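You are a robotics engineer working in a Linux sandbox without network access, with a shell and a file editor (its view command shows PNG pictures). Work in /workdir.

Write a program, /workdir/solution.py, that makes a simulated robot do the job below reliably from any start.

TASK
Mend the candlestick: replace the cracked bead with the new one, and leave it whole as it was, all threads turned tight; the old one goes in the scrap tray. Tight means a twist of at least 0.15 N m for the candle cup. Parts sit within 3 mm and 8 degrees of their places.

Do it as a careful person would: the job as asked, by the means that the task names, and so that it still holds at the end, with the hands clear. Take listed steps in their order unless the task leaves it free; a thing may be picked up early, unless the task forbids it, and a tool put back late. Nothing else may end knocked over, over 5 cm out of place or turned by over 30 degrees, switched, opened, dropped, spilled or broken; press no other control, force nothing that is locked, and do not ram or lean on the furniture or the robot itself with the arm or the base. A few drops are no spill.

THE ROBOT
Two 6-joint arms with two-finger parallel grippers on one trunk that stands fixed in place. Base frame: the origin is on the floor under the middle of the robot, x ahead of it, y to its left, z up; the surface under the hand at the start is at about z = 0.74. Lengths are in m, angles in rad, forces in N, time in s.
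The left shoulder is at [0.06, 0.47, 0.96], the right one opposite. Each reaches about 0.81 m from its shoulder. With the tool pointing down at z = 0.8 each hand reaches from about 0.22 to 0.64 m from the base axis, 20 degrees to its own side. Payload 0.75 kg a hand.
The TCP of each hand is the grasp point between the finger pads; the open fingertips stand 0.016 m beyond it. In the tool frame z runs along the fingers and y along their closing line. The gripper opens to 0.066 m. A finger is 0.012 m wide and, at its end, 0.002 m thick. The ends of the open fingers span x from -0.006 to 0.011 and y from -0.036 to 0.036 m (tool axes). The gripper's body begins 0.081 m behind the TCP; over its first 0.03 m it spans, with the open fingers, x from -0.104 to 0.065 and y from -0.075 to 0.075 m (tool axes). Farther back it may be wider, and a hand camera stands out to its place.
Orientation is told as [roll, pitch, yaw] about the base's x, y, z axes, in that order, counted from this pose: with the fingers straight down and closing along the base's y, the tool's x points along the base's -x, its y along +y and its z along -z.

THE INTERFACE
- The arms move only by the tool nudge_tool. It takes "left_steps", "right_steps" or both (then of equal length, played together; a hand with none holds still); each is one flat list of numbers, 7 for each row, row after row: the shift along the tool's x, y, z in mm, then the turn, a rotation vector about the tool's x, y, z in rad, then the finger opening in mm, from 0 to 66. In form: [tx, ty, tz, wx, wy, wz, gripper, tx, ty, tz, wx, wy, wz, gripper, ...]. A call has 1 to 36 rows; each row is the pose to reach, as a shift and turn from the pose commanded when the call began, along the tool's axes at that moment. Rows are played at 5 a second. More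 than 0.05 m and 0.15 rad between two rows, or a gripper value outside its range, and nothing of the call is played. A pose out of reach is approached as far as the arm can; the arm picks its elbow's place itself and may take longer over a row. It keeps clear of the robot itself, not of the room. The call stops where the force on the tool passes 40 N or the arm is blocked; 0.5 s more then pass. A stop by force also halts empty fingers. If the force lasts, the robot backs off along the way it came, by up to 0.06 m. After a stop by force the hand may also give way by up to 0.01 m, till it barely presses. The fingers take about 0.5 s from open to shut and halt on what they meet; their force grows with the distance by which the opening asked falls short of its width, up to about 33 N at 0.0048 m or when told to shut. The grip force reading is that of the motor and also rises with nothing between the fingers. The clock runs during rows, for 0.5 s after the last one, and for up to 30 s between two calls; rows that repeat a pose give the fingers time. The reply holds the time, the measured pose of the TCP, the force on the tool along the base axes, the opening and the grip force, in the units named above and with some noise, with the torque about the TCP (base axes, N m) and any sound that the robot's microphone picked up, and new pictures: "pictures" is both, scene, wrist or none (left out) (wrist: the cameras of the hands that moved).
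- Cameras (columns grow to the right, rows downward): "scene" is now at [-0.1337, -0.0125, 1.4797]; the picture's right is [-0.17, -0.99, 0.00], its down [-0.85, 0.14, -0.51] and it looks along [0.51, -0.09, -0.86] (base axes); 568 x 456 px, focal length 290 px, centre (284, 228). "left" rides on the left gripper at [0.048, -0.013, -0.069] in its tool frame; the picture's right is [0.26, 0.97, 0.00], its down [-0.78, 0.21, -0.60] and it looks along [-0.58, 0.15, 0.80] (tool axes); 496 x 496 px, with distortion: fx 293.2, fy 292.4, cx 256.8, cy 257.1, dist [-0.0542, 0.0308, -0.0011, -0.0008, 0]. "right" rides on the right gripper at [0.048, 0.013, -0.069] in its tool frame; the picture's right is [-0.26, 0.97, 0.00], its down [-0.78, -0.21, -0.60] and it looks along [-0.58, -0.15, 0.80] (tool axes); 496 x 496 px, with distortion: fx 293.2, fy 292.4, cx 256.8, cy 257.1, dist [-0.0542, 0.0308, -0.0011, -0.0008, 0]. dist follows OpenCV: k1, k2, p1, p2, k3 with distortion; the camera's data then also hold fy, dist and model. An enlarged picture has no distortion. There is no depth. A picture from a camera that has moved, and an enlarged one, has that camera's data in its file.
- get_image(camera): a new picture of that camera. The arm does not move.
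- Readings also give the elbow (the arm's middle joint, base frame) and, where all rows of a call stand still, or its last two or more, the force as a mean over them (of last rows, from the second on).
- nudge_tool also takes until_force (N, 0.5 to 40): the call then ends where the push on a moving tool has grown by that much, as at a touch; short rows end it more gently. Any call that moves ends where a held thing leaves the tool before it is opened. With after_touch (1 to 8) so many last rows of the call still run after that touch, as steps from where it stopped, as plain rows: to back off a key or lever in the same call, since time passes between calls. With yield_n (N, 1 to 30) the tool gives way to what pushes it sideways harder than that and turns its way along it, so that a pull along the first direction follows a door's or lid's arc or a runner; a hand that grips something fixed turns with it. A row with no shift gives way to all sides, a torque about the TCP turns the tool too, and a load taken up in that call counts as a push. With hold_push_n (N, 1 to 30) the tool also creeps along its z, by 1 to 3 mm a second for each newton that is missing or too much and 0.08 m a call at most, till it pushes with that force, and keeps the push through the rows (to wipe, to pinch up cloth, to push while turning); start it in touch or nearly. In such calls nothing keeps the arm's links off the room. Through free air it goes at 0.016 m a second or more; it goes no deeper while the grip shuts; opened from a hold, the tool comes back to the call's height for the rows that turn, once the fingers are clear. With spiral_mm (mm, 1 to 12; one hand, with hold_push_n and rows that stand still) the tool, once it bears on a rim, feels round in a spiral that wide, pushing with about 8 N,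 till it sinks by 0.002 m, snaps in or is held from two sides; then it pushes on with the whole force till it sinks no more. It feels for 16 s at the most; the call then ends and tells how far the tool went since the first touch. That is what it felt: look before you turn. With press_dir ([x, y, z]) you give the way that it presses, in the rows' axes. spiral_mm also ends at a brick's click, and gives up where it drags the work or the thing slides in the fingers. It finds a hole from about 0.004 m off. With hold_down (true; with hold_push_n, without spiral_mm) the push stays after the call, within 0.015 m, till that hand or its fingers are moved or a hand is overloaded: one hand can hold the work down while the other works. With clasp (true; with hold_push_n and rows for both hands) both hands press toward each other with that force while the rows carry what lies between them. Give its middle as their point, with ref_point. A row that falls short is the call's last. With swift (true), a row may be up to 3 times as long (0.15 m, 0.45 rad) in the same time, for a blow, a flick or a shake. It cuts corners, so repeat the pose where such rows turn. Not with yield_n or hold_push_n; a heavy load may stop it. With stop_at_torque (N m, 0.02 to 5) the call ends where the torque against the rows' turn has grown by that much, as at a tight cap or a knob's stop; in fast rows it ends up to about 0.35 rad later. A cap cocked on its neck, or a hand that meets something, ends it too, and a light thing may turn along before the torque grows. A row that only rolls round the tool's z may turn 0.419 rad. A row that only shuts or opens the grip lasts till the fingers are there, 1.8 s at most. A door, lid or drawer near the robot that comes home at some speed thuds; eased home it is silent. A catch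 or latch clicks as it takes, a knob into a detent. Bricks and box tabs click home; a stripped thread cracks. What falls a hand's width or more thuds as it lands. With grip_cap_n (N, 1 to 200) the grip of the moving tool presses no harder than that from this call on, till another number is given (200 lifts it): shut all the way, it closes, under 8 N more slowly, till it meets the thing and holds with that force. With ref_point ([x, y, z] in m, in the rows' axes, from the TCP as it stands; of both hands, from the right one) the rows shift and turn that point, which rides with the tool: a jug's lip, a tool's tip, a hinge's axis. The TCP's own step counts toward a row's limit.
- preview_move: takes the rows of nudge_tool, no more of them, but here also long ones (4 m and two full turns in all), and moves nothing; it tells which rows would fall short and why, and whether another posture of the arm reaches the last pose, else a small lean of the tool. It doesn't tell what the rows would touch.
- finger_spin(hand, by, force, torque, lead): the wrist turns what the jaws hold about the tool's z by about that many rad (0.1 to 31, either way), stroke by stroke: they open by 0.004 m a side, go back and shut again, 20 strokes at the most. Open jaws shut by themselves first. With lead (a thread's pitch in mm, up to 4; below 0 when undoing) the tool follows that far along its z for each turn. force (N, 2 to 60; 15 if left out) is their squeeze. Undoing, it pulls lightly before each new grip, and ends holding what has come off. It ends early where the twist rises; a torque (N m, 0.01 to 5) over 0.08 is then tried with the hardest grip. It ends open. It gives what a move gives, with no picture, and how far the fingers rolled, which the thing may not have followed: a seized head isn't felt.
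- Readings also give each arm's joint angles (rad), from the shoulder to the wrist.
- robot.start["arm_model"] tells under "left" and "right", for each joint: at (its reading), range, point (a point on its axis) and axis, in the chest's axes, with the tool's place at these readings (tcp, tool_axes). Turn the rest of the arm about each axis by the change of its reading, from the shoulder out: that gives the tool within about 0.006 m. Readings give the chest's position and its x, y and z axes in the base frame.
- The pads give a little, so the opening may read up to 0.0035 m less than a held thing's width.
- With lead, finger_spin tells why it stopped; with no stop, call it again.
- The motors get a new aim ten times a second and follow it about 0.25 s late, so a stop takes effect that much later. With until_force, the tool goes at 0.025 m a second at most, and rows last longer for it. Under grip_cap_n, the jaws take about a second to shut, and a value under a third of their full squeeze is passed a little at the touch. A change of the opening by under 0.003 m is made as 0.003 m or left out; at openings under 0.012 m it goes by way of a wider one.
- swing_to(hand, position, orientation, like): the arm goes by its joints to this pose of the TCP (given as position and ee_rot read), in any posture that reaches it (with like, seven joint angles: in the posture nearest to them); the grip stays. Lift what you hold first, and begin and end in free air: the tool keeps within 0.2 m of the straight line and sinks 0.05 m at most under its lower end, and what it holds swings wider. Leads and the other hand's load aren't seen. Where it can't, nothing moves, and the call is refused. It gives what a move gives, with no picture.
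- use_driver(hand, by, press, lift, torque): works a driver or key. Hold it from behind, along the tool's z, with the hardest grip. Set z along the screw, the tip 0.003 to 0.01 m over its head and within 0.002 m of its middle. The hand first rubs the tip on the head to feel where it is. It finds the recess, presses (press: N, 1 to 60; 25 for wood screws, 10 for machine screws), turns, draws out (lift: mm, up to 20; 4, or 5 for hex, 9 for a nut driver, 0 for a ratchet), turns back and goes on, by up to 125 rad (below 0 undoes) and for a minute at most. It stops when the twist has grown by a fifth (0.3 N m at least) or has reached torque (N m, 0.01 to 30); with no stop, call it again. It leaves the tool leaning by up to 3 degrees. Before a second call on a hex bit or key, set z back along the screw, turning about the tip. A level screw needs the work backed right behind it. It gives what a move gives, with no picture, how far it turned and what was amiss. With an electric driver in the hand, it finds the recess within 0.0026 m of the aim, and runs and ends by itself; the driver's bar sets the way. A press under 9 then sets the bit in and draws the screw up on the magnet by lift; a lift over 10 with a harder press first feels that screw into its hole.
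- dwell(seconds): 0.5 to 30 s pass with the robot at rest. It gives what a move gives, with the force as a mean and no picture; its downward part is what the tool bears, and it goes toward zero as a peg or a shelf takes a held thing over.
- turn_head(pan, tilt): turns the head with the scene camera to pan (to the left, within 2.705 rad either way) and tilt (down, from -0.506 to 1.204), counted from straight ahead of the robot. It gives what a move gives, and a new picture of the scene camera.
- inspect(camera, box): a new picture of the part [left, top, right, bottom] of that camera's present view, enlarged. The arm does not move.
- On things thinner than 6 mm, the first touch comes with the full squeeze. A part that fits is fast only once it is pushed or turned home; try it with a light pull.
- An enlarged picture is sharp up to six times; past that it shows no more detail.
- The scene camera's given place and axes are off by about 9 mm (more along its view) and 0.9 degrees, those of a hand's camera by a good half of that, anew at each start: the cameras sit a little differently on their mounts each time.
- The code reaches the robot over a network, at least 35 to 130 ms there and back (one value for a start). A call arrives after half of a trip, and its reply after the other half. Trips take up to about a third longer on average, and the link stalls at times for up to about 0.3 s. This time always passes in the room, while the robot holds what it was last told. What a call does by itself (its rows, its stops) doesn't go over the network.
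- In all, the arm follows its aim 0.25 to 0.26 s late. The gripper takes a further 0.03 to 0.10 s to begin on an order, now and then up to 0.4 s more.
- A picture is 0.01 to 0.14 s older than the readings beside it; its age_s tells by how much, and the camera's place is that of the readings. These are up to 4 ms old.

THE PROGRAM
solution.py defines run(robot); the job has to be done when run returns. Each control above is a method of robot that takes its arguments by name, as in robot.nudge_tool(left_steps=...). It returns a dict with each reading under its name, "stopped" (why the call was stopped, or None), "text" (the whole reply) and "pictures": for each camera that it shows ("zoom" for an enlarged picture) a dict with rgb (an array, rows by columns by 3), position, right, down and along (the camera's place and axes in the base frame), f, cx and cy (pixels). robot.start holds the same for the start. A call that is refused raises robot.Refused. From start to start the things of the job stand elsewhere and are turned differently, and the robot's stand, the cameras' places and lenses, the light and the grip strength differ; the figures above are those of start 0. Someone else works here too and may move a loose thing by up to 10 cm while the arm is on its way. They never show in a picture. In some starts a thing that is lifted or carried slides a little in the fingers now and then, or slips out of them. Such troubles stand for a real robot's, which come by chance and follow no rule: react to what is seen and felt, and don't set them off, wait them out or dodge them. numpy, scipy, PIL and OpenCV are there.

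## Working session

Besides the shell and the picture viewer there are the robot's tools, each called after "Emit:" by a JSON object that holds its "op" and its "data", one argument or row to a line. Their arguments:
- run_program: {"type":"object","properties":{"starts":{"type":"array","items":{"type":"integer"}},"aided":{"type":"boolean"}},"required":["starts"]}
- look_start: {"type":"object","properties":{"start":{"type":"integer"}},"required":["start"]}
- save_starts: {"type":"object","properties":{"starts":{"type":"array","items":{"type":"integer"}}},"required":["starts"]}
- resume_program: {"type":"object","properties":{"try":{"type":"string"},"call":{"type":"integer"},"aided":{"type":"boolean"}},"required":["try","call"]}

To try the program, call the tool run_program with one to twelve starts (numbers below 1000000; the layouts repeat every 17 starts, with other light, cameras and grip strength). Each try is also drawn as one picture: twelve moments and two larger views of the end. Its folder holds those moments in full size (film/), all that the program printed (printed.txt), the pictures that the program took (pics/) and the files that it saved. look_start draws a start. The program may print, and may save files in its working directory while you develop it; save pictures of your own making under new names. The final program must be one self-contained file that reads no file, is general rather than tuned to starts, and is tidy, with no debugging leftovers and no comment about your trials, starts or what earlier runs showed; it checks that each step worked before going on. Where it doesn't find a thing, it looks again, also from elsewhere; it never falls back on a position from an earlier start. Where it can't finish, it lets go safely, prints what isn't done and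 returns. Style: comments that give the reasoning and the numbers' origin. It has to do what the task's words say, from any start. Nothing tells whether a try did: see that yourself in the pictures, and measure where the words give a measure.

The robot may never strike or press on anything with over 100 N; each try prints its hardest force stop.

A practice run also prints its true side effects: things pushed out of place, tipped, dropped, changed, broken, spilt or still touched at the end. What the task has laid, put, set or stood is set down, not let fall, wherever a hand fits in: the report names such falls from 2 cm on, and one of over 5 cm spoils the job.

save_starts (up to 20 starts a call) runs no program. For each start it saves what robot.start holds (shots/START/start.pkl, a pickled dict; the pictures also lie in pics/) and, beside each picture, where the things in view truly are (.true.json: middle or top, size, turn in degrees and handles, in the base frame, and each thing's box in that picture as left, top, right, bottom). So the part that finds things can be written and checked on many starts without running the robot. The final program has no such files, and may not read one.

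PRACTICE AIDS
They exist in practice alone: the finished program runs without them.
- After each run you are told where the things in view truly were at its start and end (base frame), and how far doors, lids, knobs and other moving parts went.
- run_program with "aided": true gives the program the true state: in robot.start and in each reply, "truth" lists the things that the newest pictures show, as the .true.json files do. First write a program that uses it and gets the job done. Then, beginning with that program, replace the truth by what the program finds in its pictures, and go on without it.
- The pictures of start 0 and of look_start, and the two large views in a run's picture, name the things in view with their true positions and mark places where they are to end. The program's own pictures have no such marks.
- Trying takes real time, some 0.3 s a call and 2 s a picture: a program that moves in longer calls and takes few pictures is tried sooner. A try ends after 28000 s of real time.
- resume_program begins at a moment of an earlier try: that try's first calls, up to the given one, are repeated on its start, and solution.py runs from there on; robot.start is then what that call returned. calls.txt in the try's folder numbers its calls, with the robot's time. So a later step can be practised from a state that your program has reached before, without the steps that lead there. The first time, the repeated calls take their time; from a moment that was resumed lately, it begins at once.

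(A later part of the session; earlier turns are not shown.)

```bash
cd /workdir; cat src/d_hand.py src/e_parts.py
```

```text
class Trouble(Exception):
    """The job can't go on."""


class Setback(Exception):
    """A step went wrong, and may be tried anew."""


class Link:
    """The robot, with its newest readings."""

    def __init__(self, robot):
        self.robot, self.now = robot, robot.start

    def call(self, control, **arguments):
        reply = getattr(self.robot, control)(**arguments)
        if "right_position" in reply:
            self.now = reply
        return reply

    def picture(self, camera, box=None):
        if box is None:
            return View(self.call("get_image", camera=camera)["pictures"][camera])
        return View(self.call("inspect", camera=camera, box=[int(b) for b in box])["pictures"]["zoom"])


class Hand:
    """Moves one hand to true poses, in spite of its soft and sticking joints.

    A joint rests anywhere within a band around its sagged command: it moves only once the command
    leads by the band's half width. So each row is worked out in joint space, with that lead added
    in the direction each joint has to go. Middle and width of each band are learnt on the way.
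    """
    SAG = np.array([0, 0.003, 0.003, 0, 0, 0])                          # rad per N m of weight
    HALF_BAND = np.array([0.003, 0.014, 0.006, 0.002, 0.002, 0.002])    # rad, measured in slow sweeps
    SCATTER = np.array([0.0015, 0.003, 0.004, 0.002, 0.003, 0.002])     # rad, where a joint comes to rest
    STIFFNESS = np.array([43, 265, 227, 10.4, 37, 8])                   # N m per rad, from lag against torque

    def __init__(self, link, side):
        self.link, self.side = link, side
        self.chain = Chain(link.robot.start, side)
        self.calibration = Calibration(self.chain)
        self.aim = self.reading()       # the pose last commanded, in the robot's own terms
        self.aim_is_known = False       # not at the start, nor after a stop
        self.opening = min(66.0, 1000 * self.gap())
        self.band = np.c_[np.zeros(6), self.HALF_BAND]
        self.band_cov = np.array([np.diag([(1.5 * s) ** 2, (0.25 * h) ** 2])
                                  for s, h in zip(self.SCATTER, self.HALF_BAND)])
        self.fingers_seen = 0
        self.part = self.held = None    # what it holds, and that part's pose in tool axes
        self.aside = tool_pose([0.30, 0.40 if side == "left" else -0.40, 1.0], 0.0)

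    def value(self, name):
        return self.link.now[f"{self.side}_{name}"]

    def gap(self):
        return self.value("finger_gap")

    def reading(self):
        return frame(Rotation.from_euler("xyz", self.value("ee_rot")).as_matrix() @ TOOL_DOWN, self.value("position"))

    def joints(self):
        """Joint angles; worked back from the pose, which is read more finely than they are."""
        coarse = np.array(self.value("joint angles"))[self.chain.used]
        fine = self.chain.joints(self.reading(), coarse)
        return coarse if fine is None else fine

    def pose(self):
        return self.calibration.tool(self.joints())

    def heading(self, point):
        """The direction from the shoulder to this point: at that yaw the wrist's roll is in its middle."""
        return np.arctan2(*(point - self.chain.shoulder)[1::-1])

    def twist(self, T):
        """How far a pose is turned about the vertical from its heading."""
        return wrapped(np.arctan2(-T[0, 1], T[1, 1]) - self.heading(T[:3, 3]))

    def room(self, q):
        """Radians to spare before a joint's stop, a stretched elbow or a straight wrist, where the arm fails."""
        return min(q[2] - 0.25, q[4] - 0.15, (q - self.chain.range[:, 0]).min(), (self.chain.range[:, 1] - q).min())

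    def posture(self, T):
        """The joint readings for this true pose with the wrist bent its usual way, or None."""
        chain, q = self.chain, self.chain.at.copy()
        q[0] += chain.axes[0, 2] * (self.heading(T[:3, 3]) - self.heading(chain.tool[:3, 3]))
        q[5] += chain.axes[5, 2] * (self.twist(T) - self.twist(chain.tool))
        q = self.calibration.joints(T, q)
        if q is not None and q[4] < 0:
            q = self.calibration.joints(T, q * [1, 1, 1, 1, -1, 1] + [0, 0, 0, np.pi, 0, np.pi])
        return None if q is None or self.room(wrapped(q)) < 0.1 else wrapped(q)

    def strain(self, T):
        """0 for a pose that the arm takes with ease, up to 1 at its limits, and infinite beyond."""
        q = self.posture(T)
        # with the elbow bent by under 0.8 rad, the hand comes to rest up to 10 mm off
        return np.inf if q is None else max(0.0, (0.5 - self.room(q)) / 0.4, (1.0 - q[2]) / 0.65) ** 2

    def command_for(self, q, lead):
        """The pose to command so that the joints rest at q; lead runs from -1 to 1 across each band."""
        return self.chain.pose(q - self.SAG * self.chain.weight(q) - self.band[:, 0] + lead * self.band[:, 1])

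    def play(self, aims, **options):
        """Send commanded poses as rows: 36 in a call, and under 0.05 m and 0.15 rad (swift: 0.45) apart."""
        poses = [self.aim]
        for aim in aims:
            last = poses[-1]
            distance, angle = apart(last, aim)
            count = int(max(distance / 0.045, angle / (0.42 if options.get("swift") else 0.14))) + 1
            poses += [between(last, aim, (k + 1) / count, 0.0) for k in range(count)]
        for first in range(1, len(poses), 36):
            batch, rows = poses[first:first + 36], []
            for aim in batch:
                step = inverse(self.aim) @ aim
                rows += [*(1000 * step[:3, 3]), *turn_of(step[:3, :3]), self.opening]
            reply = self.link.call("nudge_tool", **{f"{self.side}_steps": [float(v) for v in rows]}, **options)
            self.aim = batch[-1]
            distance, angle = apart(self.aim, self.reading())
            if reply["stopped"] or distance > 0.05 or angle > 0.2:
                self.aim, self.aim_is_known = self.command_for(self.joints(), 0), False
                raise Setback(f"the {self.side} arm stopped short ({reply['stopped']})")

    def swing(self, goal):
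        """A move in free air. As it names its goal outright, the command is known after it."""
        rpy = Rotation.from_matrix(goal[:3, :3] @ TOOL_DOWN.T).as_euler("xyz")
        self.link.call("swing_to", hand=self.side, position=[float(v) for v in goal[:3, 3]],
                       orientation=[float(v) for v in rpy])
        self.aim, self.aim_is_known = goal, True

    def line(self, goals, stride, pace=0.12):
        """Poses, row by row, on straight lines through these goals. The wrist rolls through its middle."""
        poses = [self.pose()]
        for goal in goals:
            start = poses[-1]
            spin = self.twist(goal) - self.twist(start) + self.heading(goal[:3, 3]) - self.heading(start[:3, 3])
            spin *= goal[2, 2] < -0.8
            distance, angle = apart(start, between(start, goal, 0.1, spin))
            rows = int(np.ceil(10 * max(distance / stride, angle / pace, 0.001)))
            poses += [between(start, goal, (row + 1) / rows, spin) for row in range(rows)]
        return poses[1:]

    def route(self, poses):
        """Joint readings from here along these poses, or None if the arm can't follow them."""
        route = [self.joints()]
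        least = min(0.0, self.room(route[0]) - 0.05)
        for pose in poses:
            q = self.calibration.joints(pose, route[-1])
            if q is None or self.room(q) < least or np.abs(q - route[-1]).max() > 0.4:
                return None
            route.append(q)
        return np.array(route)

    def arcs(self, goals):
        """Joint readings, row by row, that go evenly from goal to goal; None if one is out of reach.

        Between two good postures, this way comes near no stop and no straight wrist.
        """
        route = [self.joints()]
        for goal in goals:
            q = self.posture(goal)
            if q is None:
                return None
            distance, angle = apart(self.chain.pose(route[-1]), self.chain.pose(q))
            rows = int(np.ceil(max(distance / 0.022, angle / 0.12, np.abs(q - route[-1]).max() / 0.12)))
            route += list(np.linspace(route[-1], q, rows + 1)[1:])
        return np.array(route + route[-1:])

    def move(self, *goals, stride=0.02, pace=0.12, free=True):
        """Go in straight lines through these true poses, by stride (m) and pace (rad) a row."""
        route = self.route(self.line(goals, stride, pace))
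        if route is None:
            raise Setback(f"the {self.side} arm can't reach its goal")
        self.follow(route, swift=pace > 0.14, free=free)

    def follow(self, route, swift=False, free=True):
        """Go along these joint readings. With free, nothing is touched, so the miss teaches the bands."""
        ways, way, mark = [], np.zeros(6), route[0]
        for q in route[1:]:
            moves = np.abs(q - mark) > 0.0006       # a joint with less to go is left where it sticks
            way, mark = np.where(moves, np.sign(q - mark), way), np.where(moves, q, mark)
            ways.append(way)
        # first take up the bands, and at the end go back toward their middles, where the arm stays put
        aims = [self.command_for(route[0], 0.7 * ways[0])]
        aims += [self.command_for(q, way) for q, way in zip(route[1:], ways)]
        self.play(aims + [aims[-1], self.command_for(route[-1], 0.3 * way)], swift=swift)
        if free:
            self.learn_bands(self.joints() - route[-1], way, np.abs(route[-1] - route[0])[:5].max())

    def learn_bands(self, miss, way, travel):
        for j in range(6):
            cov = self.band_cov[j] + np.diag([0.03 + 2 * travel ** 2, 0.002]) * self.SCATTER[j] ** 2
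            if way[j]:
                seen = np.array([1.0, -way[j]])
                gain = cov @ seen / (seen @ cov @ seen + self.SCATTER[j] ** 2)
                self.band[j] += gain * np.clip(miss[j], -4 * self.SCATTER[j], 4 * self.SCATTER[j])
                cov = cov - np.outer(gain, seen @ cov)
            self.band_cov[j] = cov

    def miss(self, goal):
        """Sideways and upward distance (m) and angle (rad) from the goal."""
        now = self.pose()
        off = now[:3, 3] - goal[:3, 3]
        return np.hypot(off[0], off[1]), off[2], apart(now, goal)[1]

    def settle(self, goal, sideways, upright, stride=0.01, pace=0.12):
        """Move and correct until the hand rests about this near the goal; the demand eases as tries go by."""
        for tries in range(8):
            self.move(goal, stride=stride, pace=pace)
            across, up, angle = self.miss(goal)
            if max(across / sideways, abs(up) / upright, angle / 0.01) < 1 + 0.15 * tries:
                return

    def press(self, goal, newtons):
        """Bear down with about this force on something that keeps the hand just short of the goal."""
        q = self.calibration.joints(goal, self.joints())
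        give = self.chain.jacobian(q)[1].T @ np.r_[-newtons * UP, np.zeros(3)] / self.STIFFNESS
        aim = self.command_for(q + give, np.sign(give) * [0, 1, 1, 0, 1, 0])
        self.play([between(self.aim, aim, share, 0.0) for share in (0.25, 0.5, 0.75, 1, 1)])

    def grip(self, opening, force=None):
        """Set the opening (mm); with force (N), the squeeze is held to that."""
        self.opening = opening
        self.play([self.aim] * 2, **({} if force is None else {"grip_cap_n": force}))

    def look(self, board):
        """A picture from this hand's camera, with its true pose and its true seat on the hand."""
        view = self.link.picture(self.side)
        nominal = inverse(self.reading()) @ view.given
        if self.fingers_seen < 2 and self.part is None and self.gap() > 0.03:
            self.fingers_seen += self.calibration.see_fingers(view, nominal, self.gap())
        view.sees_board = self.calibration.see_board(view, nominal, self.joints(), board)
        view.mount = self.calibration.mount(nominal)
        return view

    def enlarge(self, view, point, half):
        """A new picture of what lies within half of this point, from where the hand took that view."""
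        middle, pixels = view.project(point), half * view.focal[0] / np.linalg.norm(point - view.pose[:3, 3])
        close = self.link.picture(self.side, np.clip([middle - pixels, middle + pixels], 0, len(view.rgb)).ravel())
        close.pose = view.pose @ inverse(view.given) @ close.given
        return close


TONES = np.array([[1 / 3, 1, 0.5], [1 / 3, -1, 0.5], [1 / 3, 0, -1]], np.float32)   # lightness, redness, yellowness


def tones(rgb):
    """Tones on a log scale, so that colours and edges count alike in light and shade."""
    return np.log(rgb + 12) @ TONES


class Shape:
    """A turned part: its profile (radius and height in mm, round the section) and what shows of it."""
    AROUND = 48

    def __init__(self, profile, creases, weights, fits_colour, telltale=None):
        self.corners = np.array(profile, float) / 1000
        self.creases = [profile.index(corner) for corner in creases]
        self.weights = np.array(weights, np.float32)        # of the three tones, for its edges
        self.fits_colour = fits_colour
        self.telltale = telltale        # radius and height (mm) of a sharp edge that only one end has
        self.radius, self.height = self.corners.max(0)
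        self.flat = self.height < self.radius
        self.sides = np.roll(self.corners, -1, 0) - self.corners
        self.facing = self.sides[:, ::-1] * [1, -1] / np.linalg.norm(self.sides, axis=1)[:, None]
        self.section = np.zeros((int(self.height * 5000) + 3, int(self.radius * 5000) + 3), np.uint8)
        cv2.fillPoly(self.section, [np.round(self.corners * 5000).astype(np.int32) + [0, 1]], 1)

    def rule(self, profile):
        # on a linear scale, where blur leaves an edge in its place
        light = profile[:, profile.shape[1] // 2].mean(-1)[:, None] + 12
        return np.linalg.norm(rise(profile @ TONES * self.weights), axis=-1) / light, True, 0.08

    def posed(self, R, middle):
        return frame(R, middle - self.height / 2 * R[:, 2])

    def middle(self, T):
        return apply(T, self.height / 2 * UP)

    def below(self, angle):
        """How far it reaches below its middle when its axis is tilted by this angle."""
        return ((self.corners - [0, self.height / 2]) @ [np.sin(angle), -np.cos(angle)]).max()

    def holds(self, points):
        """Which of these points lie in the material."""
        rows = np.clip(np.round(points[..., 2] * 5000) + 1, 0, self.section.shape[0] - 1).astype(int)
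        columns = np.minimum(np.round(np.hypot(points[..., 0], points[..., 1]) * 5000), self.section.shape[1] - 1)
        return self.section[rows, columns.astype(int)] > 0

    def in_sight(self, points, normals, eye):
        rays = (eye - points) / np.linalg.norm(eye - points, axis=1)[:, None]
        steps = np.arange(0.0008, 2 * self.radius + self.height, 0.0008)[:, None, None]
        return ~self.holds(points + 0.0004 * normals + steps * rays).any(0)

    def outline(self, eye):
        """Silhouette and creases as seen from the eye: points, tangents and outward directions."""
        parts = []
        _, _, out = circle(1.0, 0.0, self.AROUND)
        front = np.outer(self.facing[:, 0], out @ eye) + \
            (self.facing[:, 1] * eye[2] - (self.facing * self.corners).sum(1))[:, None] > 0
        for k, (radius, z) in enumerate(self.corners):
            convex = self.sides[k - 1] @ self.facing[k] > 0
            shows = (front[k - 1] | front[k]) if k in self.creases else (front[k - 1] != front[k]) & convex
            if radius > 0:
                points, tangents, _ = circle(radius, z, self.AROUND)
                normal = unit(self.facing[k - 1] + self.facing[k])
                shows = shows & (np.arange(self.AROUND) % (1 if radius > 0.006 else 2) == 0)
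                parts.append([column[shows] for column in (points, tangents, normal[0] * out + normal[1] * UP)])
        # a cone's silhouette is a pair of straight lines, where its surface runs along the line of sight
        for corner, side, (outward, upward) in zip(self.corners, self.sides, self.facing):
            cosine = (outward * corner[0] + upward * (corner[1] - eye[2])) / (outward * np.hypot(*eye[:2]) + 1e-12)
            if outward > 0 and abs(cosine) < 1:
                sight = unit(eye - corner[1] * UP)
                count = int(np.ceil(np.linalg.norm(side) * np.hypot(*sight[:2]) / 0.002))
                places = corner + np.outer((np.arange(count) + 0.5) / count, side)
                for angle in np.arctan2(eye[1], eye[0]) + np.arccos(cosine) * np.array([-1, 1]):
                    axes = np.array([[np.cos(angle), np.sin(angle), 0.0], UP])
                    parts.append([places @ axes, np.tile(unit(side) @ axes, (count, 1)),
                                  np.tile([outward, upward] @ axes, (count, 1))])
        points, tangents, normals = joined(parts)
        keep = self.in_sight(points, normals, eye)
        return points[keep], tangents[keep], normals[keep]

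    def surface(self, eye):
        """Points of the surface that face the eye."""
        _, _, out = circle(1.0, 0.0, 16)
        middles = self.corners + self.sides / 2
        points = (middles[:, :1, None] * out + middles[:, 1:, None] * UP).reshape(-1, 3)
        normals = (self.facing[:, :1, None] * out + self.facing[:, 1:, None] * UP).reshape(-1, 3)
        keep = (((eye - points) * normals).sum(1) > 0.3 * np.linalg.norm(eye)) & self.in_sight(points, normals, eye)
        return points[keep]


def is_silver(light, red, yellow):
    return (red > -0.12) & (red < 0.15) & (np.abs(yellow) < 0.22)


def is_gilt(light, red, yellow):
    return (yellow > 0.35) & (red > 0) & (red < 0.7 * yellow)


def is_green(light, red, yellow):
    return red < -0.35


# Profiles as measured in enlarged pictures from the side and from both ends. Holes are drawn blind,
# since their far ends make no clear edge. The foot comes with its stem, lower collar and rod.
CUP = Shape([(3, 0), (9, 0), (9, 7.5), (13.5, 12.5), (13.5, 34), (15, 37), (15, 38), (11, 38), (11, 18.5),
             (0, 18.5), (0, 12), (3, 12)], [(3, 0), (9, 0), (15, 38), (11, 38)], (1, 2, 2), is_silver)
PAN = Shape([(3.6, 0), (11.8, 0), (24, 2), (28, 4.5), (28, 11), (26.8, 11), (26.3, 5), (13, 3), (12, 4), (4.5, 4),
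             (3.6, 3.2), (3.6, 1), (0, 1), (0, 0.5), (3.6, 0.5)], [(3.6, 0), (11.8, 0), (12, 4), (4.5, 4)],
            (1, 2, 2), is_silver, (26.7, 11))
COLLAR = Shape([(3.6, 0.8), (4.5, 0), (8.5, 0), (13.1, 2), (13.1, 7), (8.5, 9), (4.5, 9), (3.6, 8.2), (3.6, 5), (0, 5),
                (0, 4), (3.6, 4)], [(3.6, 0.8), (3.6, 8.2)], (0.4, 2, 2), is_gilt, (9, 0))
BEAD = Shape([(3.6, 0.8), (4.5, 0), (11.5, 0), (13.2, 1.2), (14.2, 3), (15.1, 5.5), (15.8, 9.5), (16, 13), (15.8, 16.5),
              (15.1, 20.5), (14.2, 23), (13.2, 24.8), (11.5, 26), (4.5, 26), (3.6, 25.2), (3.6, 14), (0, 14), (0, 12),
              (3.6, 12)], [(3.6, 0.8), (3.6, 25.2)], (0.4, 2, 1), is_green, (12.6, 0))
FOOT = Shape([(0, 0), (42, 0), (42, 3), (38.1, 6), (19, 13), (13, 21), (13, 24), (11.5, 24), (11.5, 54), (13.1, 56),
              (13.1, 61), (8.5, 63), (3, 63), (3, 112), (2.1, 113), (0, 113)], [(38.1, 6)], (1, 2, 2),
             lambda *tone: True)


REAL = 1.05     # the merit of a fit is 1.2 or more where the part is there, and under 1 by chance


class Sighting:
    """Seeks one shape in one picture. Poses are in the frame in which the camera's pose is given."""

    def __init__(self, view, camera, shape):
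        self.view, self.camera, self.shape = view, camera, shape
        # for each pixel, how clearly an edge runs there and which way, as twice its normal's angle
        gy, gx = np.gradient(cv2.GaussianBlur(tones(view.rgb) * shape.weights, (0, 0), 1.0), axis=(0, 1))
        xx, yy, xy = (gx * gx).sum(-1), (gy * gy).sum(-1), (gx * gy).sum(-1)
        self.field = cv2.GaussianBlur(np.dstack([xx - yy, 2 * xy]) / (xx + yy + 0.03 ** 2)[..., None], (0, 0), 1.0)

    def pixel_size(self, point):
        return np.linalg.norm(point - self.camera[:3, 3]) / self.view.focal[0]

    def slide(self, T, axes, half):
        """The best score (1 is perfect) and pose within half of T along these two axes."""
        camera = inverse(T) @ self.camera
        outline = self.shape.outline(camera[:3, 3])
        _, normals = self.view.normals(camera, *outline)
        wanted = np.c_[normals[:, 0] ** 2 - normals[:, 1] ** 2, 2 * normals[:, 0] * normals[:, 1]]
        steps = np.linspace(-half, half, int(np.ceil(half / self.pixel_size(T[:3, 3]))) + 1)
        shifts = np.stack(np.meshgrid(steps, steps), -1).reshape(-1, 2) @ axes
        pixels = self.view.project(apply(T, outline[0]) + shifts[:, None], self.camera)
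        scores = (np.nan_to_num(self.view.colours(pixels, self.field)) * wanted).sum(-1).mean(1)
        return scores.max(), shifted(T, shifts[scores.argmax()])

    def refine(self, T, spread):
        """The pose fitted to the edges, after its merit: its score plus the share of the outline that met an edge.

        spread is how far it may be off: along its own three axes, and tilted about its x and y.
        """
        def pose(x):
            return self.shape.posed(T[:3, :3] @ turn([x[3], x[4], 0.0]), self.shape.middle(T) + T[:3, :3] @ x[:3])

        # a long reach finds a tilt, a short one keeps to the right one of two close edges
        fits = [fit_edges(self.view, self.shape.outline, lambda x: inverse(pose(x)) @ self.camera, np.zeros(5),
                          np.diag(spread) ** 2, reaches, self.shape.rule) for reaches in ((3, 3, 3), (7, 4, 3))]
        x, _, met = max(fits, key=lambda fit: fit[2].mean())
        return self.merit(pose(x), met.mean()), pose(x)

    def merit(self, T, met):
        points = apply(T, self.shape.surface(apply(inverse(T), self.camera[:3, 3])))
        colours = self.colours(points)
        if len(colours) == 0 or not self.shape.fits_colour(*np.median(colours, 0)):
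            return 0.0
        return self.slide(T, np.eye(3)[:2], 0.0)[0] + met

    def colours(self, points):
        """The tones at those of these points that are in the picture."""
        colours = self.view.colours(self.view.project(points, self.camera)[None])[0]
        return tones(colours[~np.isnan(colours[:, 0])])

    def might_be_near(self, point, half):
        """Whether its colour shows within half of this point, on a level square."""
        steps = np.linspace(-half, half, 7)
        colours = self.colours(point + [[x, y, 0] for x in steps for y in steps])
        return self.shape.fits_colour(*colours.T).sum() >= 5

    def sharpness(self, T):
        """How many times sharper the shading breaks at the telltale edge than just inside it."""
        radius, z = np.array(self.shape.telltale) / 1000
        offsets = np.arange(-60, 21) * 0.00005
        points = apply(T, (radius + offsets)[:, None] * circle(1.0, 0.0, 240)[0][:, None] + z * UP)
        light = np.log(self.view.colours(self.view.project(points, self.camera)).mean(-1) + 12)
        arcs = light.reshape(24, 10, -1).mean(1)
        # a narrow difference less a third of one that is thrice as wide: zero on any even slope
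        breaks = np.abs(ahead(arcs, 3) - ahead(arcs, -3) - (ahead(arcs, 9) - ahead(arcs, -9)) / 3)
        at, inside = (np.nanmedian(breaks[:, first:first + 22].max(1)) for first in (49, 15))
        return at / (inside + 0.005)
```

```bash
cd /workdir; cat src/f_scene.py src/g_bench.py
```

```text
TRAY_HALF, TRAY_FLOOR, TRAY_RIM = np.array([0.045, 0.055]), 0.004, 0.028
BOARD_TOP, BOARD_THICKNESS = 0.752, 0.012


def find_rectangle(view, kind, middle, reach, half, step):
    """The pose of a level rectangle within reach of middle, and its score (1 is perfect).

    kind is a picture that holds 1 where the colour is the rectangle's, -1 where it is that of its
    surroundings, and 0 where something hides them. A band inside and one outside the edge count.
    """
    count = int((reach + np.linalg.norm(half)) / step)
    grid = np.stack(np.meshgrid(*[np.arange(-count, count + 1) * step] * 2), -1)
    plan = np.nan_to_num(view.colours(view.project(middle + np.dstack([grid, 0 * grid[..., 0]])), kind))
    size = int((np.linalg.norm(half) + 5 * step) / step)
    local = np.stack(np.meshgrid(*[np.arange(-size, size + 1) * step] * 2), -1)
    best = (-1.0, None)
    for yaw in np.arange(-30, 30) * np.pi / 60:
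        outside = (np.abs(local @ turn(yaw * UP)[:2, :2]) - half).max(-1)
        bands = (-np.sign(outside) * (np.abs(outside) < 4 * step)).astype(np.float32)
        scores = cv2.filter2D(plan, -1, bands / np.abs(bands).sum(), borderType=cv2.BORDER_CONSTANT)
        if scores.max() > best[0]:
            best = scores.max(), frame(turn(yaw * UP), middle + np.r_[grid.reshape(-1, 2)[scores.argmax()], 0])
    return best[1], best[0]


def board_in(view):
    """The board's rough pose, as a dark green rectangle on wood, or None."""
    kind = np.clip((0.08 - warmth(cv2.GaussianBlur(view.rgb, (0, 0), 0.7))) / 0.14, -1, 1)
    pose, score = find_rectangle(view, kind, np.array([0.45, 0.0, BOARD_TOP]), 0.4, BOARD_HALF, 0.006)
    return pose if score > 0.35 else None


def fit_board(view, board, free):
    """Lay the board's outline on a picture of the head camera and set the view's pose to suit.

    The camera's given pose is off by about 9 mm and 0.9 degrees. With free, the board may move
    too, and so gets its place. Returns the board's pose, or None if it isn't seen.
    """
    def board_at(x):
        return board @ frame(turn(x[2] * UP), [x[0], x[1], 0.0])

    def camera_at(x):
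        return inverse(board_at(x)) @ view.given @ frame(turn(x[6:]), x[3:6])

    spread = np.r_[np.array([0.02, 0.02, 0.05]) * (1 if free else 1e-3), [0.012] * 3, [0.016] * 3]
    x, _, met = fit_edges(view, board_outline, camera_at, np.zeros(9), np.diag(spread) ** 2,
                          (30, 20, 10, 5, 3), wood_to_board)
    if met.sum() < 80:
        return None
    view.pose = board_at(x) @ camera_at(x)
    return board_at(x)


def tray_in(view, middle, reach):
    """The pose of the red tray's underside, or None. Its red outline is mostly that of its rim."""
    warm, light = warmth(cv2.GaussianBlur(view.rgb, (0, 0), 1.0)), view.rgb.mean(-1)
    kind = (warm > 0.65).astype(np.float32) - ((warm < 0.5) & (light > 45))
    pose, score = find_rectangle(view, kind, middle + 0.85 * TRAY_RIM * UP, reach, TRAY_HALF + 0.003, 0.003)
    return shifted(pose, -0.85 * TRAY_RIM * UP) if score > 0.45 else None


ROD, LOOSE, TRAY, HELD, LOST = "on the rod", "on the bench", "in the tray", "held", "lost"
ROD_TIP = 0.113         # above the board
FINGERTIP = 0.016       # beyond the TCP
PAD_MIDDLE, PAD_HALF = 0.003, 0.0055        # the pads' middle line lies this far along the tool's x
STAND_OFF = upright([0, 0, -0.07])          # where a hand waits before it takes a part from the other
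UPRIGHT, INVERTED = np.eye(3), np.diag([-1.0, 1.0, -1.0])


class Part:
    """A part of the candlestick, and where it is."""

    def __init__(self, name, shape, width, seat, waist, depth):
        self.name, self.shape, self.width = name, shape, width
        self.seat = seat            # height of its underside above the board when it is on the rod
        self.waist = waist          # the fingers squeeze it this far above its underside,
        self.depth = depth          # and their tips reach this far past that point
        self.opening = min(66.0, 1000 * width + 15)
        self.place, self.pose = ROD, None       # its origin is in its underside, z along its axis
        self.seen = False           # in the newest picture
        self.doubtful = False       # it has fallen or sits askew: it wants a close look while it rests
        self.last = None            # where it was lost
        self.mirage = None          # where it then seemed to be, and wasn't
        self.turned_over = 0        # times
        # how it may come to rest: on either end, propped on something, or on its side unless it is flat
        slopes = [(0.35, 6), (np.pi - 0.35, 6)] + ([] if shape.flat else [(np.pi / 2, 12)])
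        self.attitudes = [UPRIGHT, INVERTED] + [turn(2 * np.pi * k / count * UP) @ turn([0, slope, 0])
                                                for slope, count in slopes for k in range(count)]

    def grasp(self, angle):
        """Its pose in tool axes when the fingers come at this angle to its axis: 0 from its top, pi from below."""
        depth = self.depth
        if abs(np.cos(angle)) > 0.6:    # it stands on one end, and the tips keep 2 mm off the floor
            room = self.waist if np.cos(angle) > 0 else self.shape.height - self.waist
            depth = min(depth, (room - 0.002 - PAD_HALF * abs(np.sin(angle))) / abs(np.cos(angle)))
        return inverse(tool_pose(self.waist * UP, 0.0, angle) @ upright([-PAD_MIDDLE, 0, depth - FINGERTIP]))

    def middle(self):
        return self.shape.middle(self.pose)

    def lose(self, point):
        self.place, self.last = LOST, point

    def tell_ends_apart(self, view, close):
        """Settle which end is up, by whether the telltale edge shows in the close picture."""
        shape, sighting, poses = self.shape, Sighting(view, view.pose, self.shape), []
        for R in (self.pose[:3, :3], self.pose[:3, :3] @ INVERTED):
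            _, pose = sighting.slide(shape.posed(R, self.middle()), np.eye(3)[:2], 0.004)
            poses.append(shape.posed(R, shape.middle(sighting.refine(pose, [0.001, 0.001, 0.0003, 0.002, 0.002])[1])))
        hidden, showing = sorted(poses, key=lambda pose: apply(pose, shape.telltale[1] / 1000 * UP)[2])
        self.pose = showing if Sighting(close, close.pose, shape).sharpness(showing) > 2 else hidden


@functools.lru_cache
def gripper_points(opening):
    """Points on the skin of the gripper, in tool axes. Its body is a cross within the given bounds."""
    def box(*spans):
        grid = np.array(list(itertools.product(*[np.linspace(a, b, int((b - a) / 9) + 2) for a, b in spans])))
        return grid[(grid[..., None] == np.array(spans)).any((1, 2))]

    boxes = [box((-28, 28), (-75, 75), (-111, -81)),        # the fingers' rail
             box((-104, -28), (-25, 25), (-130, -81)),      # a bracket
             box((28, 68), (-28, 28), (-95, -62)),          # the camera
             box((-36, 36), (-36, 36), (-235, -111))]       # motor and wrist
    for back in range(0, 97, 6):    # a finger widens toward the body as its edges do in the pictures
        finger = box((-2 - back / 3, 9 + back / 6), (back / 12, 2 + 0.42 * back), (16 - back, 16 - back))
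        boxes += [(finger + [0, opening / 2, 0]) * [1, side, 1] for side in (-1, 1)]
    return np.unique(np.vstack(boxes), axis=0) / 1000


class Block:
    """Something in the way: an upright block with rounded corners, solid from its top down."""

    def __init__(self, pose, top, radius=0.0, half=(0.0, 0.0)):
        self.pose, self.top, self.radius, self.half = pose, top, radius, np.array(half)

    def across(self, points):
        """How far these points lie outside it, seen from above."""
        beyond = np.abs((points - self.pose[:3, 3]) @ self.pose[:3, :2]) - self.half
        return np.linalg.norm(np.maximum(beyond, 0), axis=-1) + np.minimum(beyond.max(-1), 0) - self.radius

    def gap(self, points):
        across, above = self.across(points), points[:, 2] - self.top
        return (np.hypot(np.maximum(across, 0), np.maximum(above, 0)) + np.minimum(np.maximum(across, above), 0)).min()


class Bench:
    """What stands where, as last seen, and how a hand gets about among it."""

    def __init__(self):
        self.board = self.tray = self.foot = None
        # widths as the fingers read them; seats as measured in pictures from the side
        self.cup = Part("candle cup", CUP, 0.027, 0.102, 0.025, 0.008)
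        self.pan = Part("drip pan", PAN, 0.056, 0.098, 0.0075, 0.006)
        self.collar = Part("upper collar", COLLAR, 0.0265, 0.089, 0.0045, 0.006)
        self.old_bead = Part("cracked bead", BEAD, 0.032, 0.063, 0.013, 0.009)
        self.new_bead = Part("new bead", BEAD, 0.032, 0.063, 0.013, 0.009)
        self.parts = [self.cup, self.pan, self.collar, self.old_bead, self.new_bead]
        self.other_hand = []        # blocks for a hand that stays in the way, holding the foot or a part

    def on_axis(self, height):
        return self.foot[:3, 3] + height * UP

    def is_next_for_rod(self, part):
        """Whether the rod carries just what goes under this part."""
        return sum(other.place == ROD for other in self.parts) == \
            len({other.seat for other in self.parts if other.seat < part.seat})

    def tray_floor(self):
        return Block(self.tray, BOARD_TOP + TRAY_FLOOR, half=TRAY_HALF)

    def floors(self):
        """The surfaces that things stand on, from the lowest up: table, board and the tray's floor."""
        return [Block(self.board, BOARD_TOP - BOARD_THICKNESS, half=(2.0, 2.0)),
                Block(self.board, BOARD_TOP, half=BOARD_HALF), self.tray_floor()]

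    def levels(self, point, within):
        """The heights at which something may rest within this distance of the point; the foot's dome is one."""
        heights = []
        for floor in self.floors() + [Block(self.foot, BOARD_TOP + 0.006, 0.038)]:
            outside = floor.across(point)
            if outside <= within:
                heights = [floor.top] + (heights if outside > -within else [])
        return heights

    def blocks(self, but=None):
        """Everything that stands on those surfaces, and the robot's own deck."""
        blocks = [Block(self.foot, BOARD_TOP + top, radius) for radius, top in
                  ((RING_RADIUS, 0.007), (0.03, 0.014), (0.014, 0.063), (0.003, ROD_TIP))]
        for part in self.parts:
            if part is not but and part.place in (ROD, LOOSE, TRAY):
                radius = np.hypot(part.shape.radius, np.sin(tilt(part.pose)) * part.shape.height / 2)
                top = part.middle()[2] + part.shape.below(np.pi - tilt(part.pose))
                blocks.append(Block(upright(part.middle()), top, radius))
        for x, y in ((1, 0), (-1, 0), (0, 1), (0, -1)):
            wall = self.tray @ upright([x * TRAY_HALF[0], y * TRAY_HALF[1], 0])
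            blocks.append(Block(wall, BOARD_TOP + TRAY_RIM, 0.003, TRAY_HALF * [abs(y), abs(x)]))
        blocks.append(Block(self.board @ upright([0.044, 0.141, 0]), BOARD_TOP + 0.01, 0.005))   # the board's steel pin
        blocks.append(Block(np.eye(4), 0.836, half=(0.18, 0.6)))
        return blocks + self.other_hand

    def crowding(self, tool, opening, part=None):
        """0 if the gripper has 2 cm to spare around it at this pose, and infinite if it touches something."""
        points = apply(tool, gripper_points(opening))
        gaps = np.array([block.gap(points) for block in self.blocks(but=part)])
        # the fingertips alone may graze the floor
        if gaps.min() < 0.0005 or min(floor.gap(points) for floor in self.floors()) < -0.002:
            return np.inf
        return (np.maximum(1 - gaps / 0.02, 0) ** 2).sum()

    def keep_off(self, hand):
        """Have all other moves keep off this hand, as it stands now."""
        points = apply(hand.pose(), gripper_points(round(1000 * hand.gap())))
        self.other_hand = [Block(upright(point), point[2], 0.01) for point in points[::40]]

    def rise(self, part, pose):
        """How far the hand goes up from a part at this pose, so that either passes over the other or the rod."""
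        if np.linalg.norm(pose[:3, 3] - self.on_axis(0.085)) < 0.03:
            return max(BOARD_TOP + ROD_TIP - pose[2, 3], part.shape.height - part.waist + part.depth) + 0.012
        return max(part.shape.height, TRAY_RIM) + 0.012

    def stance(self, hand, part, held, pose, limit=np.inf):
        """The best pose of the hand with the part at this pose, after its cost; None if none is under the limit.

        The part is round, so any side of it will do.
        """
        def awkwardness(tool):
            return 0.15 * abs(hand.twist(tool)) + np.pi - tilt(tool) + 2 * abs(tool[2, 1])

        best = (limit, None)
        for tool in sorted((pose @ turned(k * np.pi / 10 * UP) @ inverse(held) for k in range(20)), key=awkwardness):
            cost = awkwardness(tool) if tool[2, 2] < -0.65 and abs(hand.twist(tool)) < 2.5 else np.inf
            if cost < best[0]:
                cost += self.crowding(tool, part.opening, part)
            if cost < best[0]:
                cost += hand.strain(shifted(tool, self.rise(part, pose) * UP))
            if cost < best[0]:
                cost += hand.strain(tool)
            if cost < best[0]:
                best = (cost, tool)
        return best

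    def parking(self, hand, part, held, attitude=UPRIGHT):
        """The best pose of the hand for standing the part on a free spot of the board, after its cost.

        Best are the spots on the robot's side of the rod, where the right hand reaches them well.
        """
        blocks, spots, best = self.blocks(but=part), [], (np.inf, None)
        bounds = BOARD_HALF - part.shape.radius - 0.012
        for x, y in itertools.product(*[np.arange(-bound, bound, 0.02) for bound in bounds]):
            point = apply(self.board, [x, y, 0])
            gaps = np.array([block.across(point) for block in blocks]) - part.shape.radius
            if gaps.min() > 0.015:
                far = np.hypot(x + 0.07, y + 0.12)
                spots.append((3 * far + (np.maximum(1 - gaps / 0.045, 0) ** 2).sum(), tuple(point)))
        for cost, point in sorted(spots):
            if cost < best[0]:
                pose = part.shape.posed(attitude, point + part.shape.below(tilt(attitude)) * UP)
                more, tool = self.stance(hand, part, held, pose, best[0] - cost)
                if tool is not None:
                    best = (cost + more, tool)
        return best

    def target(self, hand, part, held, place):
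        """The best pose of the hand for leaving the part at this place, after its cost."""
        if place == LOOSE:
            return self.parking(hand, part, held)
        point = self.on_axis(part.seat) if place == ROD else self.tray[:3, 3] + TRAY_FLOOR * UP
        return self.stance(hand, part, held, upright(point))

    def meeting(self, giver, taker, part):
        """The poses of two hands that pass a part in the air, low over the board; None if there are none.

        The taker comes from the part's top, with its fingers closing at right angles to the giver's.
        """
        best, side = (np.inf, None), np.sign(taker.chain.shoulder[1])
        places = itertools.product((0.14, 0.17, 0.2, 0.23), (0.33, 0.39, 0.45), (0.05, 0.0, -0.05))
        for (height, x, y), slope, roll in itertools.product(places, (0.0, 0.3, 0.6), np.arange(8) * np.pi / 4):
            pose = frame(turn([side * (slope - np.pi / 2), 0, 0]) @ turn(roll * UP), [x, y, BOARD_TOP + height])
            give, cost = pose @ inverse(giver.held), 5 * height
            if cost < best[0]:
                cost += self.crowding(give, part.opening)
            if cost < best[0]:
                cost += giver.strain(give)
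            for cross in (np.pi / 2, -np.pi / 2) if cost < best[0] else ():
                take = pose @ turned(cross * UP) @ inverse(part.grasp(0.0))
                more = self.crowding(take, part.opening) + taker.strain(take) + taker.strain(take @ STAND_OFF)
                if cost + more < best[0]:
                    best = (cost + more, (give, take))
        return best[1]

    def travel(self, hand, goal):
        """Take the hand to this pose by the lowest way that keeps 15 mm from everything."""
        points = gripper_points(max(hand.opening, round(1000 * hand.gap())))
        if hand.part is not None:
            rims = [circle(hand.part.shape.radius, z, 16)[0] for z in (0.0, hand.part.shape.height)]
            points = np.vstack([points, apply(hand.held, np.vstack(rims))])
        blocks = self.blocks() + self.floors()

        def gaps(tool):
            moved = apply(tool, points)
            return np.array([block.gap(moved) for block in blocks])

        def raised(tool, height, pull):
            """Far out, the arm gains height only by drawing in."""
            lift = max(height - tool[2, 3], 0.0)
            return shifted(tool, lift * (UP - pull * turn(hand.heading(tool[:3, 3]) * UP)[:, 0]))

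        start = hand.pose()
        least = np.minimum(np.minimum(gaps(start), gaps(goal)) - 0.002, 0.015)
        for height in min(start[2, 3], goal[2, 3]) + np.arange(0, 0.26, 0.02):
            for pull in (0.0, 0.4, 0.8):
                corners = [raised(end, height, pull) for end in (start, goal) if end[2, 3] < height]
                route = hand.arcs(corners + [goal])
                if route is not None and all((gaps(hand.calibration.tool(q)) >= least).all() for q in route):
                    return hand.follow(route)
        raise Setback(f"the {hand.side} hand finds no free way")

    def spot(self, view, part, middle, radius, attitudes):
        """The pose of a part that rests within radius of middle in this picture, in one of these attitudes; or None."""
        shape, sighting, matches = part.shape, Sighting(view, view.pose, part.shape), []
        half = min(radius, shape.radius, 16 * sighting.pixel_size(middle))
        count = int(np.ceil((radius - half) / (2 * half)))
        for x, y in itertools.product(2 * half * np.arange(-count, count + 1), repeat=2):
            point = middle + [x, y, 0]
            for level in self.levels(point, half + 0.005) if np.hypot(x, y) < radius + half else ():
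                if sighting.might_be_near(np.r_[point[:2], level + shape.height / 2], half):
                    poses = [shape.posed(R, np.r_[point[:2], level + shape.below(tilt(R))]) for R in attitudes]
                    matches += [sighting.slide(pose, np.eye(3)[:2], half) for pose in poses]
        matches = sorted([match for match in matches if not self.mistaken(view, part, match[1])], key=lambda m: -m[0])
        best = (REAL, None)
        for _, pose in matches[:6 if len(attitudes) == 1 else 16]:
            on_end = np.sin(tilt(pose)) < 0.01
            merit, pose = sighting.refine(pose, [0.003, 0.003, 0.0005, 0.005, 0.005] if on_end else
                                          [0.003, 0.003, 0.003, 0.15, 0.15])
            if on_end:
                pose = shape.posed(UPRIGHT if pose[2, 2] > 0 else INVERTED, shape.middle(pose))
                lowest = shape.middle(pose) - shape.height / 2 * UP
                merit *= min(abs(level - lowest[2]) for level in self.levels(lowest, 0.005)) < 0.003
            else:
                merit -= 0.1        # with its freedom to tilt, any fit does that much better
            if merit > best[0] and not self.mistaken(view, part, pose):
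                best = (merit, pose)
        return best[1]

    def mistaken(self, view, part, pose):
        """Whether the part can't be at this pose, or something like it lies on the line of sight to it."""
        shape, middle, eye = part.shape, part.shape.middle(pose), view.pose[:3, 3]
        sight = unit(middle - eye)
        in_stem = np.linalg.norm((middle - self.foot[:3, 3])[:2]) < 0.010 + 0.8 * shape.radius
        far_off = Block(self.board, BOARD_TOP, half=BOARD_HALF).across(middle) > 0.15       # the leaflet's drawings
        edge_on = shape.flat and abs(sight @ pose[:3, 2]) < 0.35                            # any label looks like that
        twins = [other.middle() for other in self.parts
                 if other is not part and other.shape is shape and other.place in (ROD, LOOSE, TRAY)]
        twins += [self.on_axis(height) for like, height in ((self.collar, 0.0585), (self.cup, 0.039)) if part is like]
        twins += [] if part.mirage is None else [part.mirage]
        return in_stem or far_off or edge_on or \
            any(np.linalg.norm(np.cross(twin - eye, sight)) < 0.8 * shape.radius for twin in twins)

    def see_foot(self, view):
        """Update the foot's place within its ring. False if it isn't seen."""
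        merit, pose = Sighting(view, view.pose, FOOT).refine(self.foot, [0.001, 0.001, 0.0003, 0.002, 0.002])
        if merit < REAL / 3:        # the pan and cup hide over half of its outline
            return False
        self.foot = upright(np.r_[pose[:2, 3], BOARD_TOP])
        return True

    def see_on_rod(self, view, part, heights):
        """The pose of a part that is on the rod at about one of these heights, or None."""
        sighting = Sighting(view, view.pose, part.shape)
        matches = [sighting.slide(upright(self.on_axis(height)), np.eye(3)[:2], 0.002) for height in heights]
        merit, pose = max((sighting.refine(pose, [0.001, 0.001, 0.001, 0.005, 0.005]) for _, pose in matches),
                          key=lambda fit: fit[0])
        return upright(pose[:3, 3]) if merit > REAL else None
```

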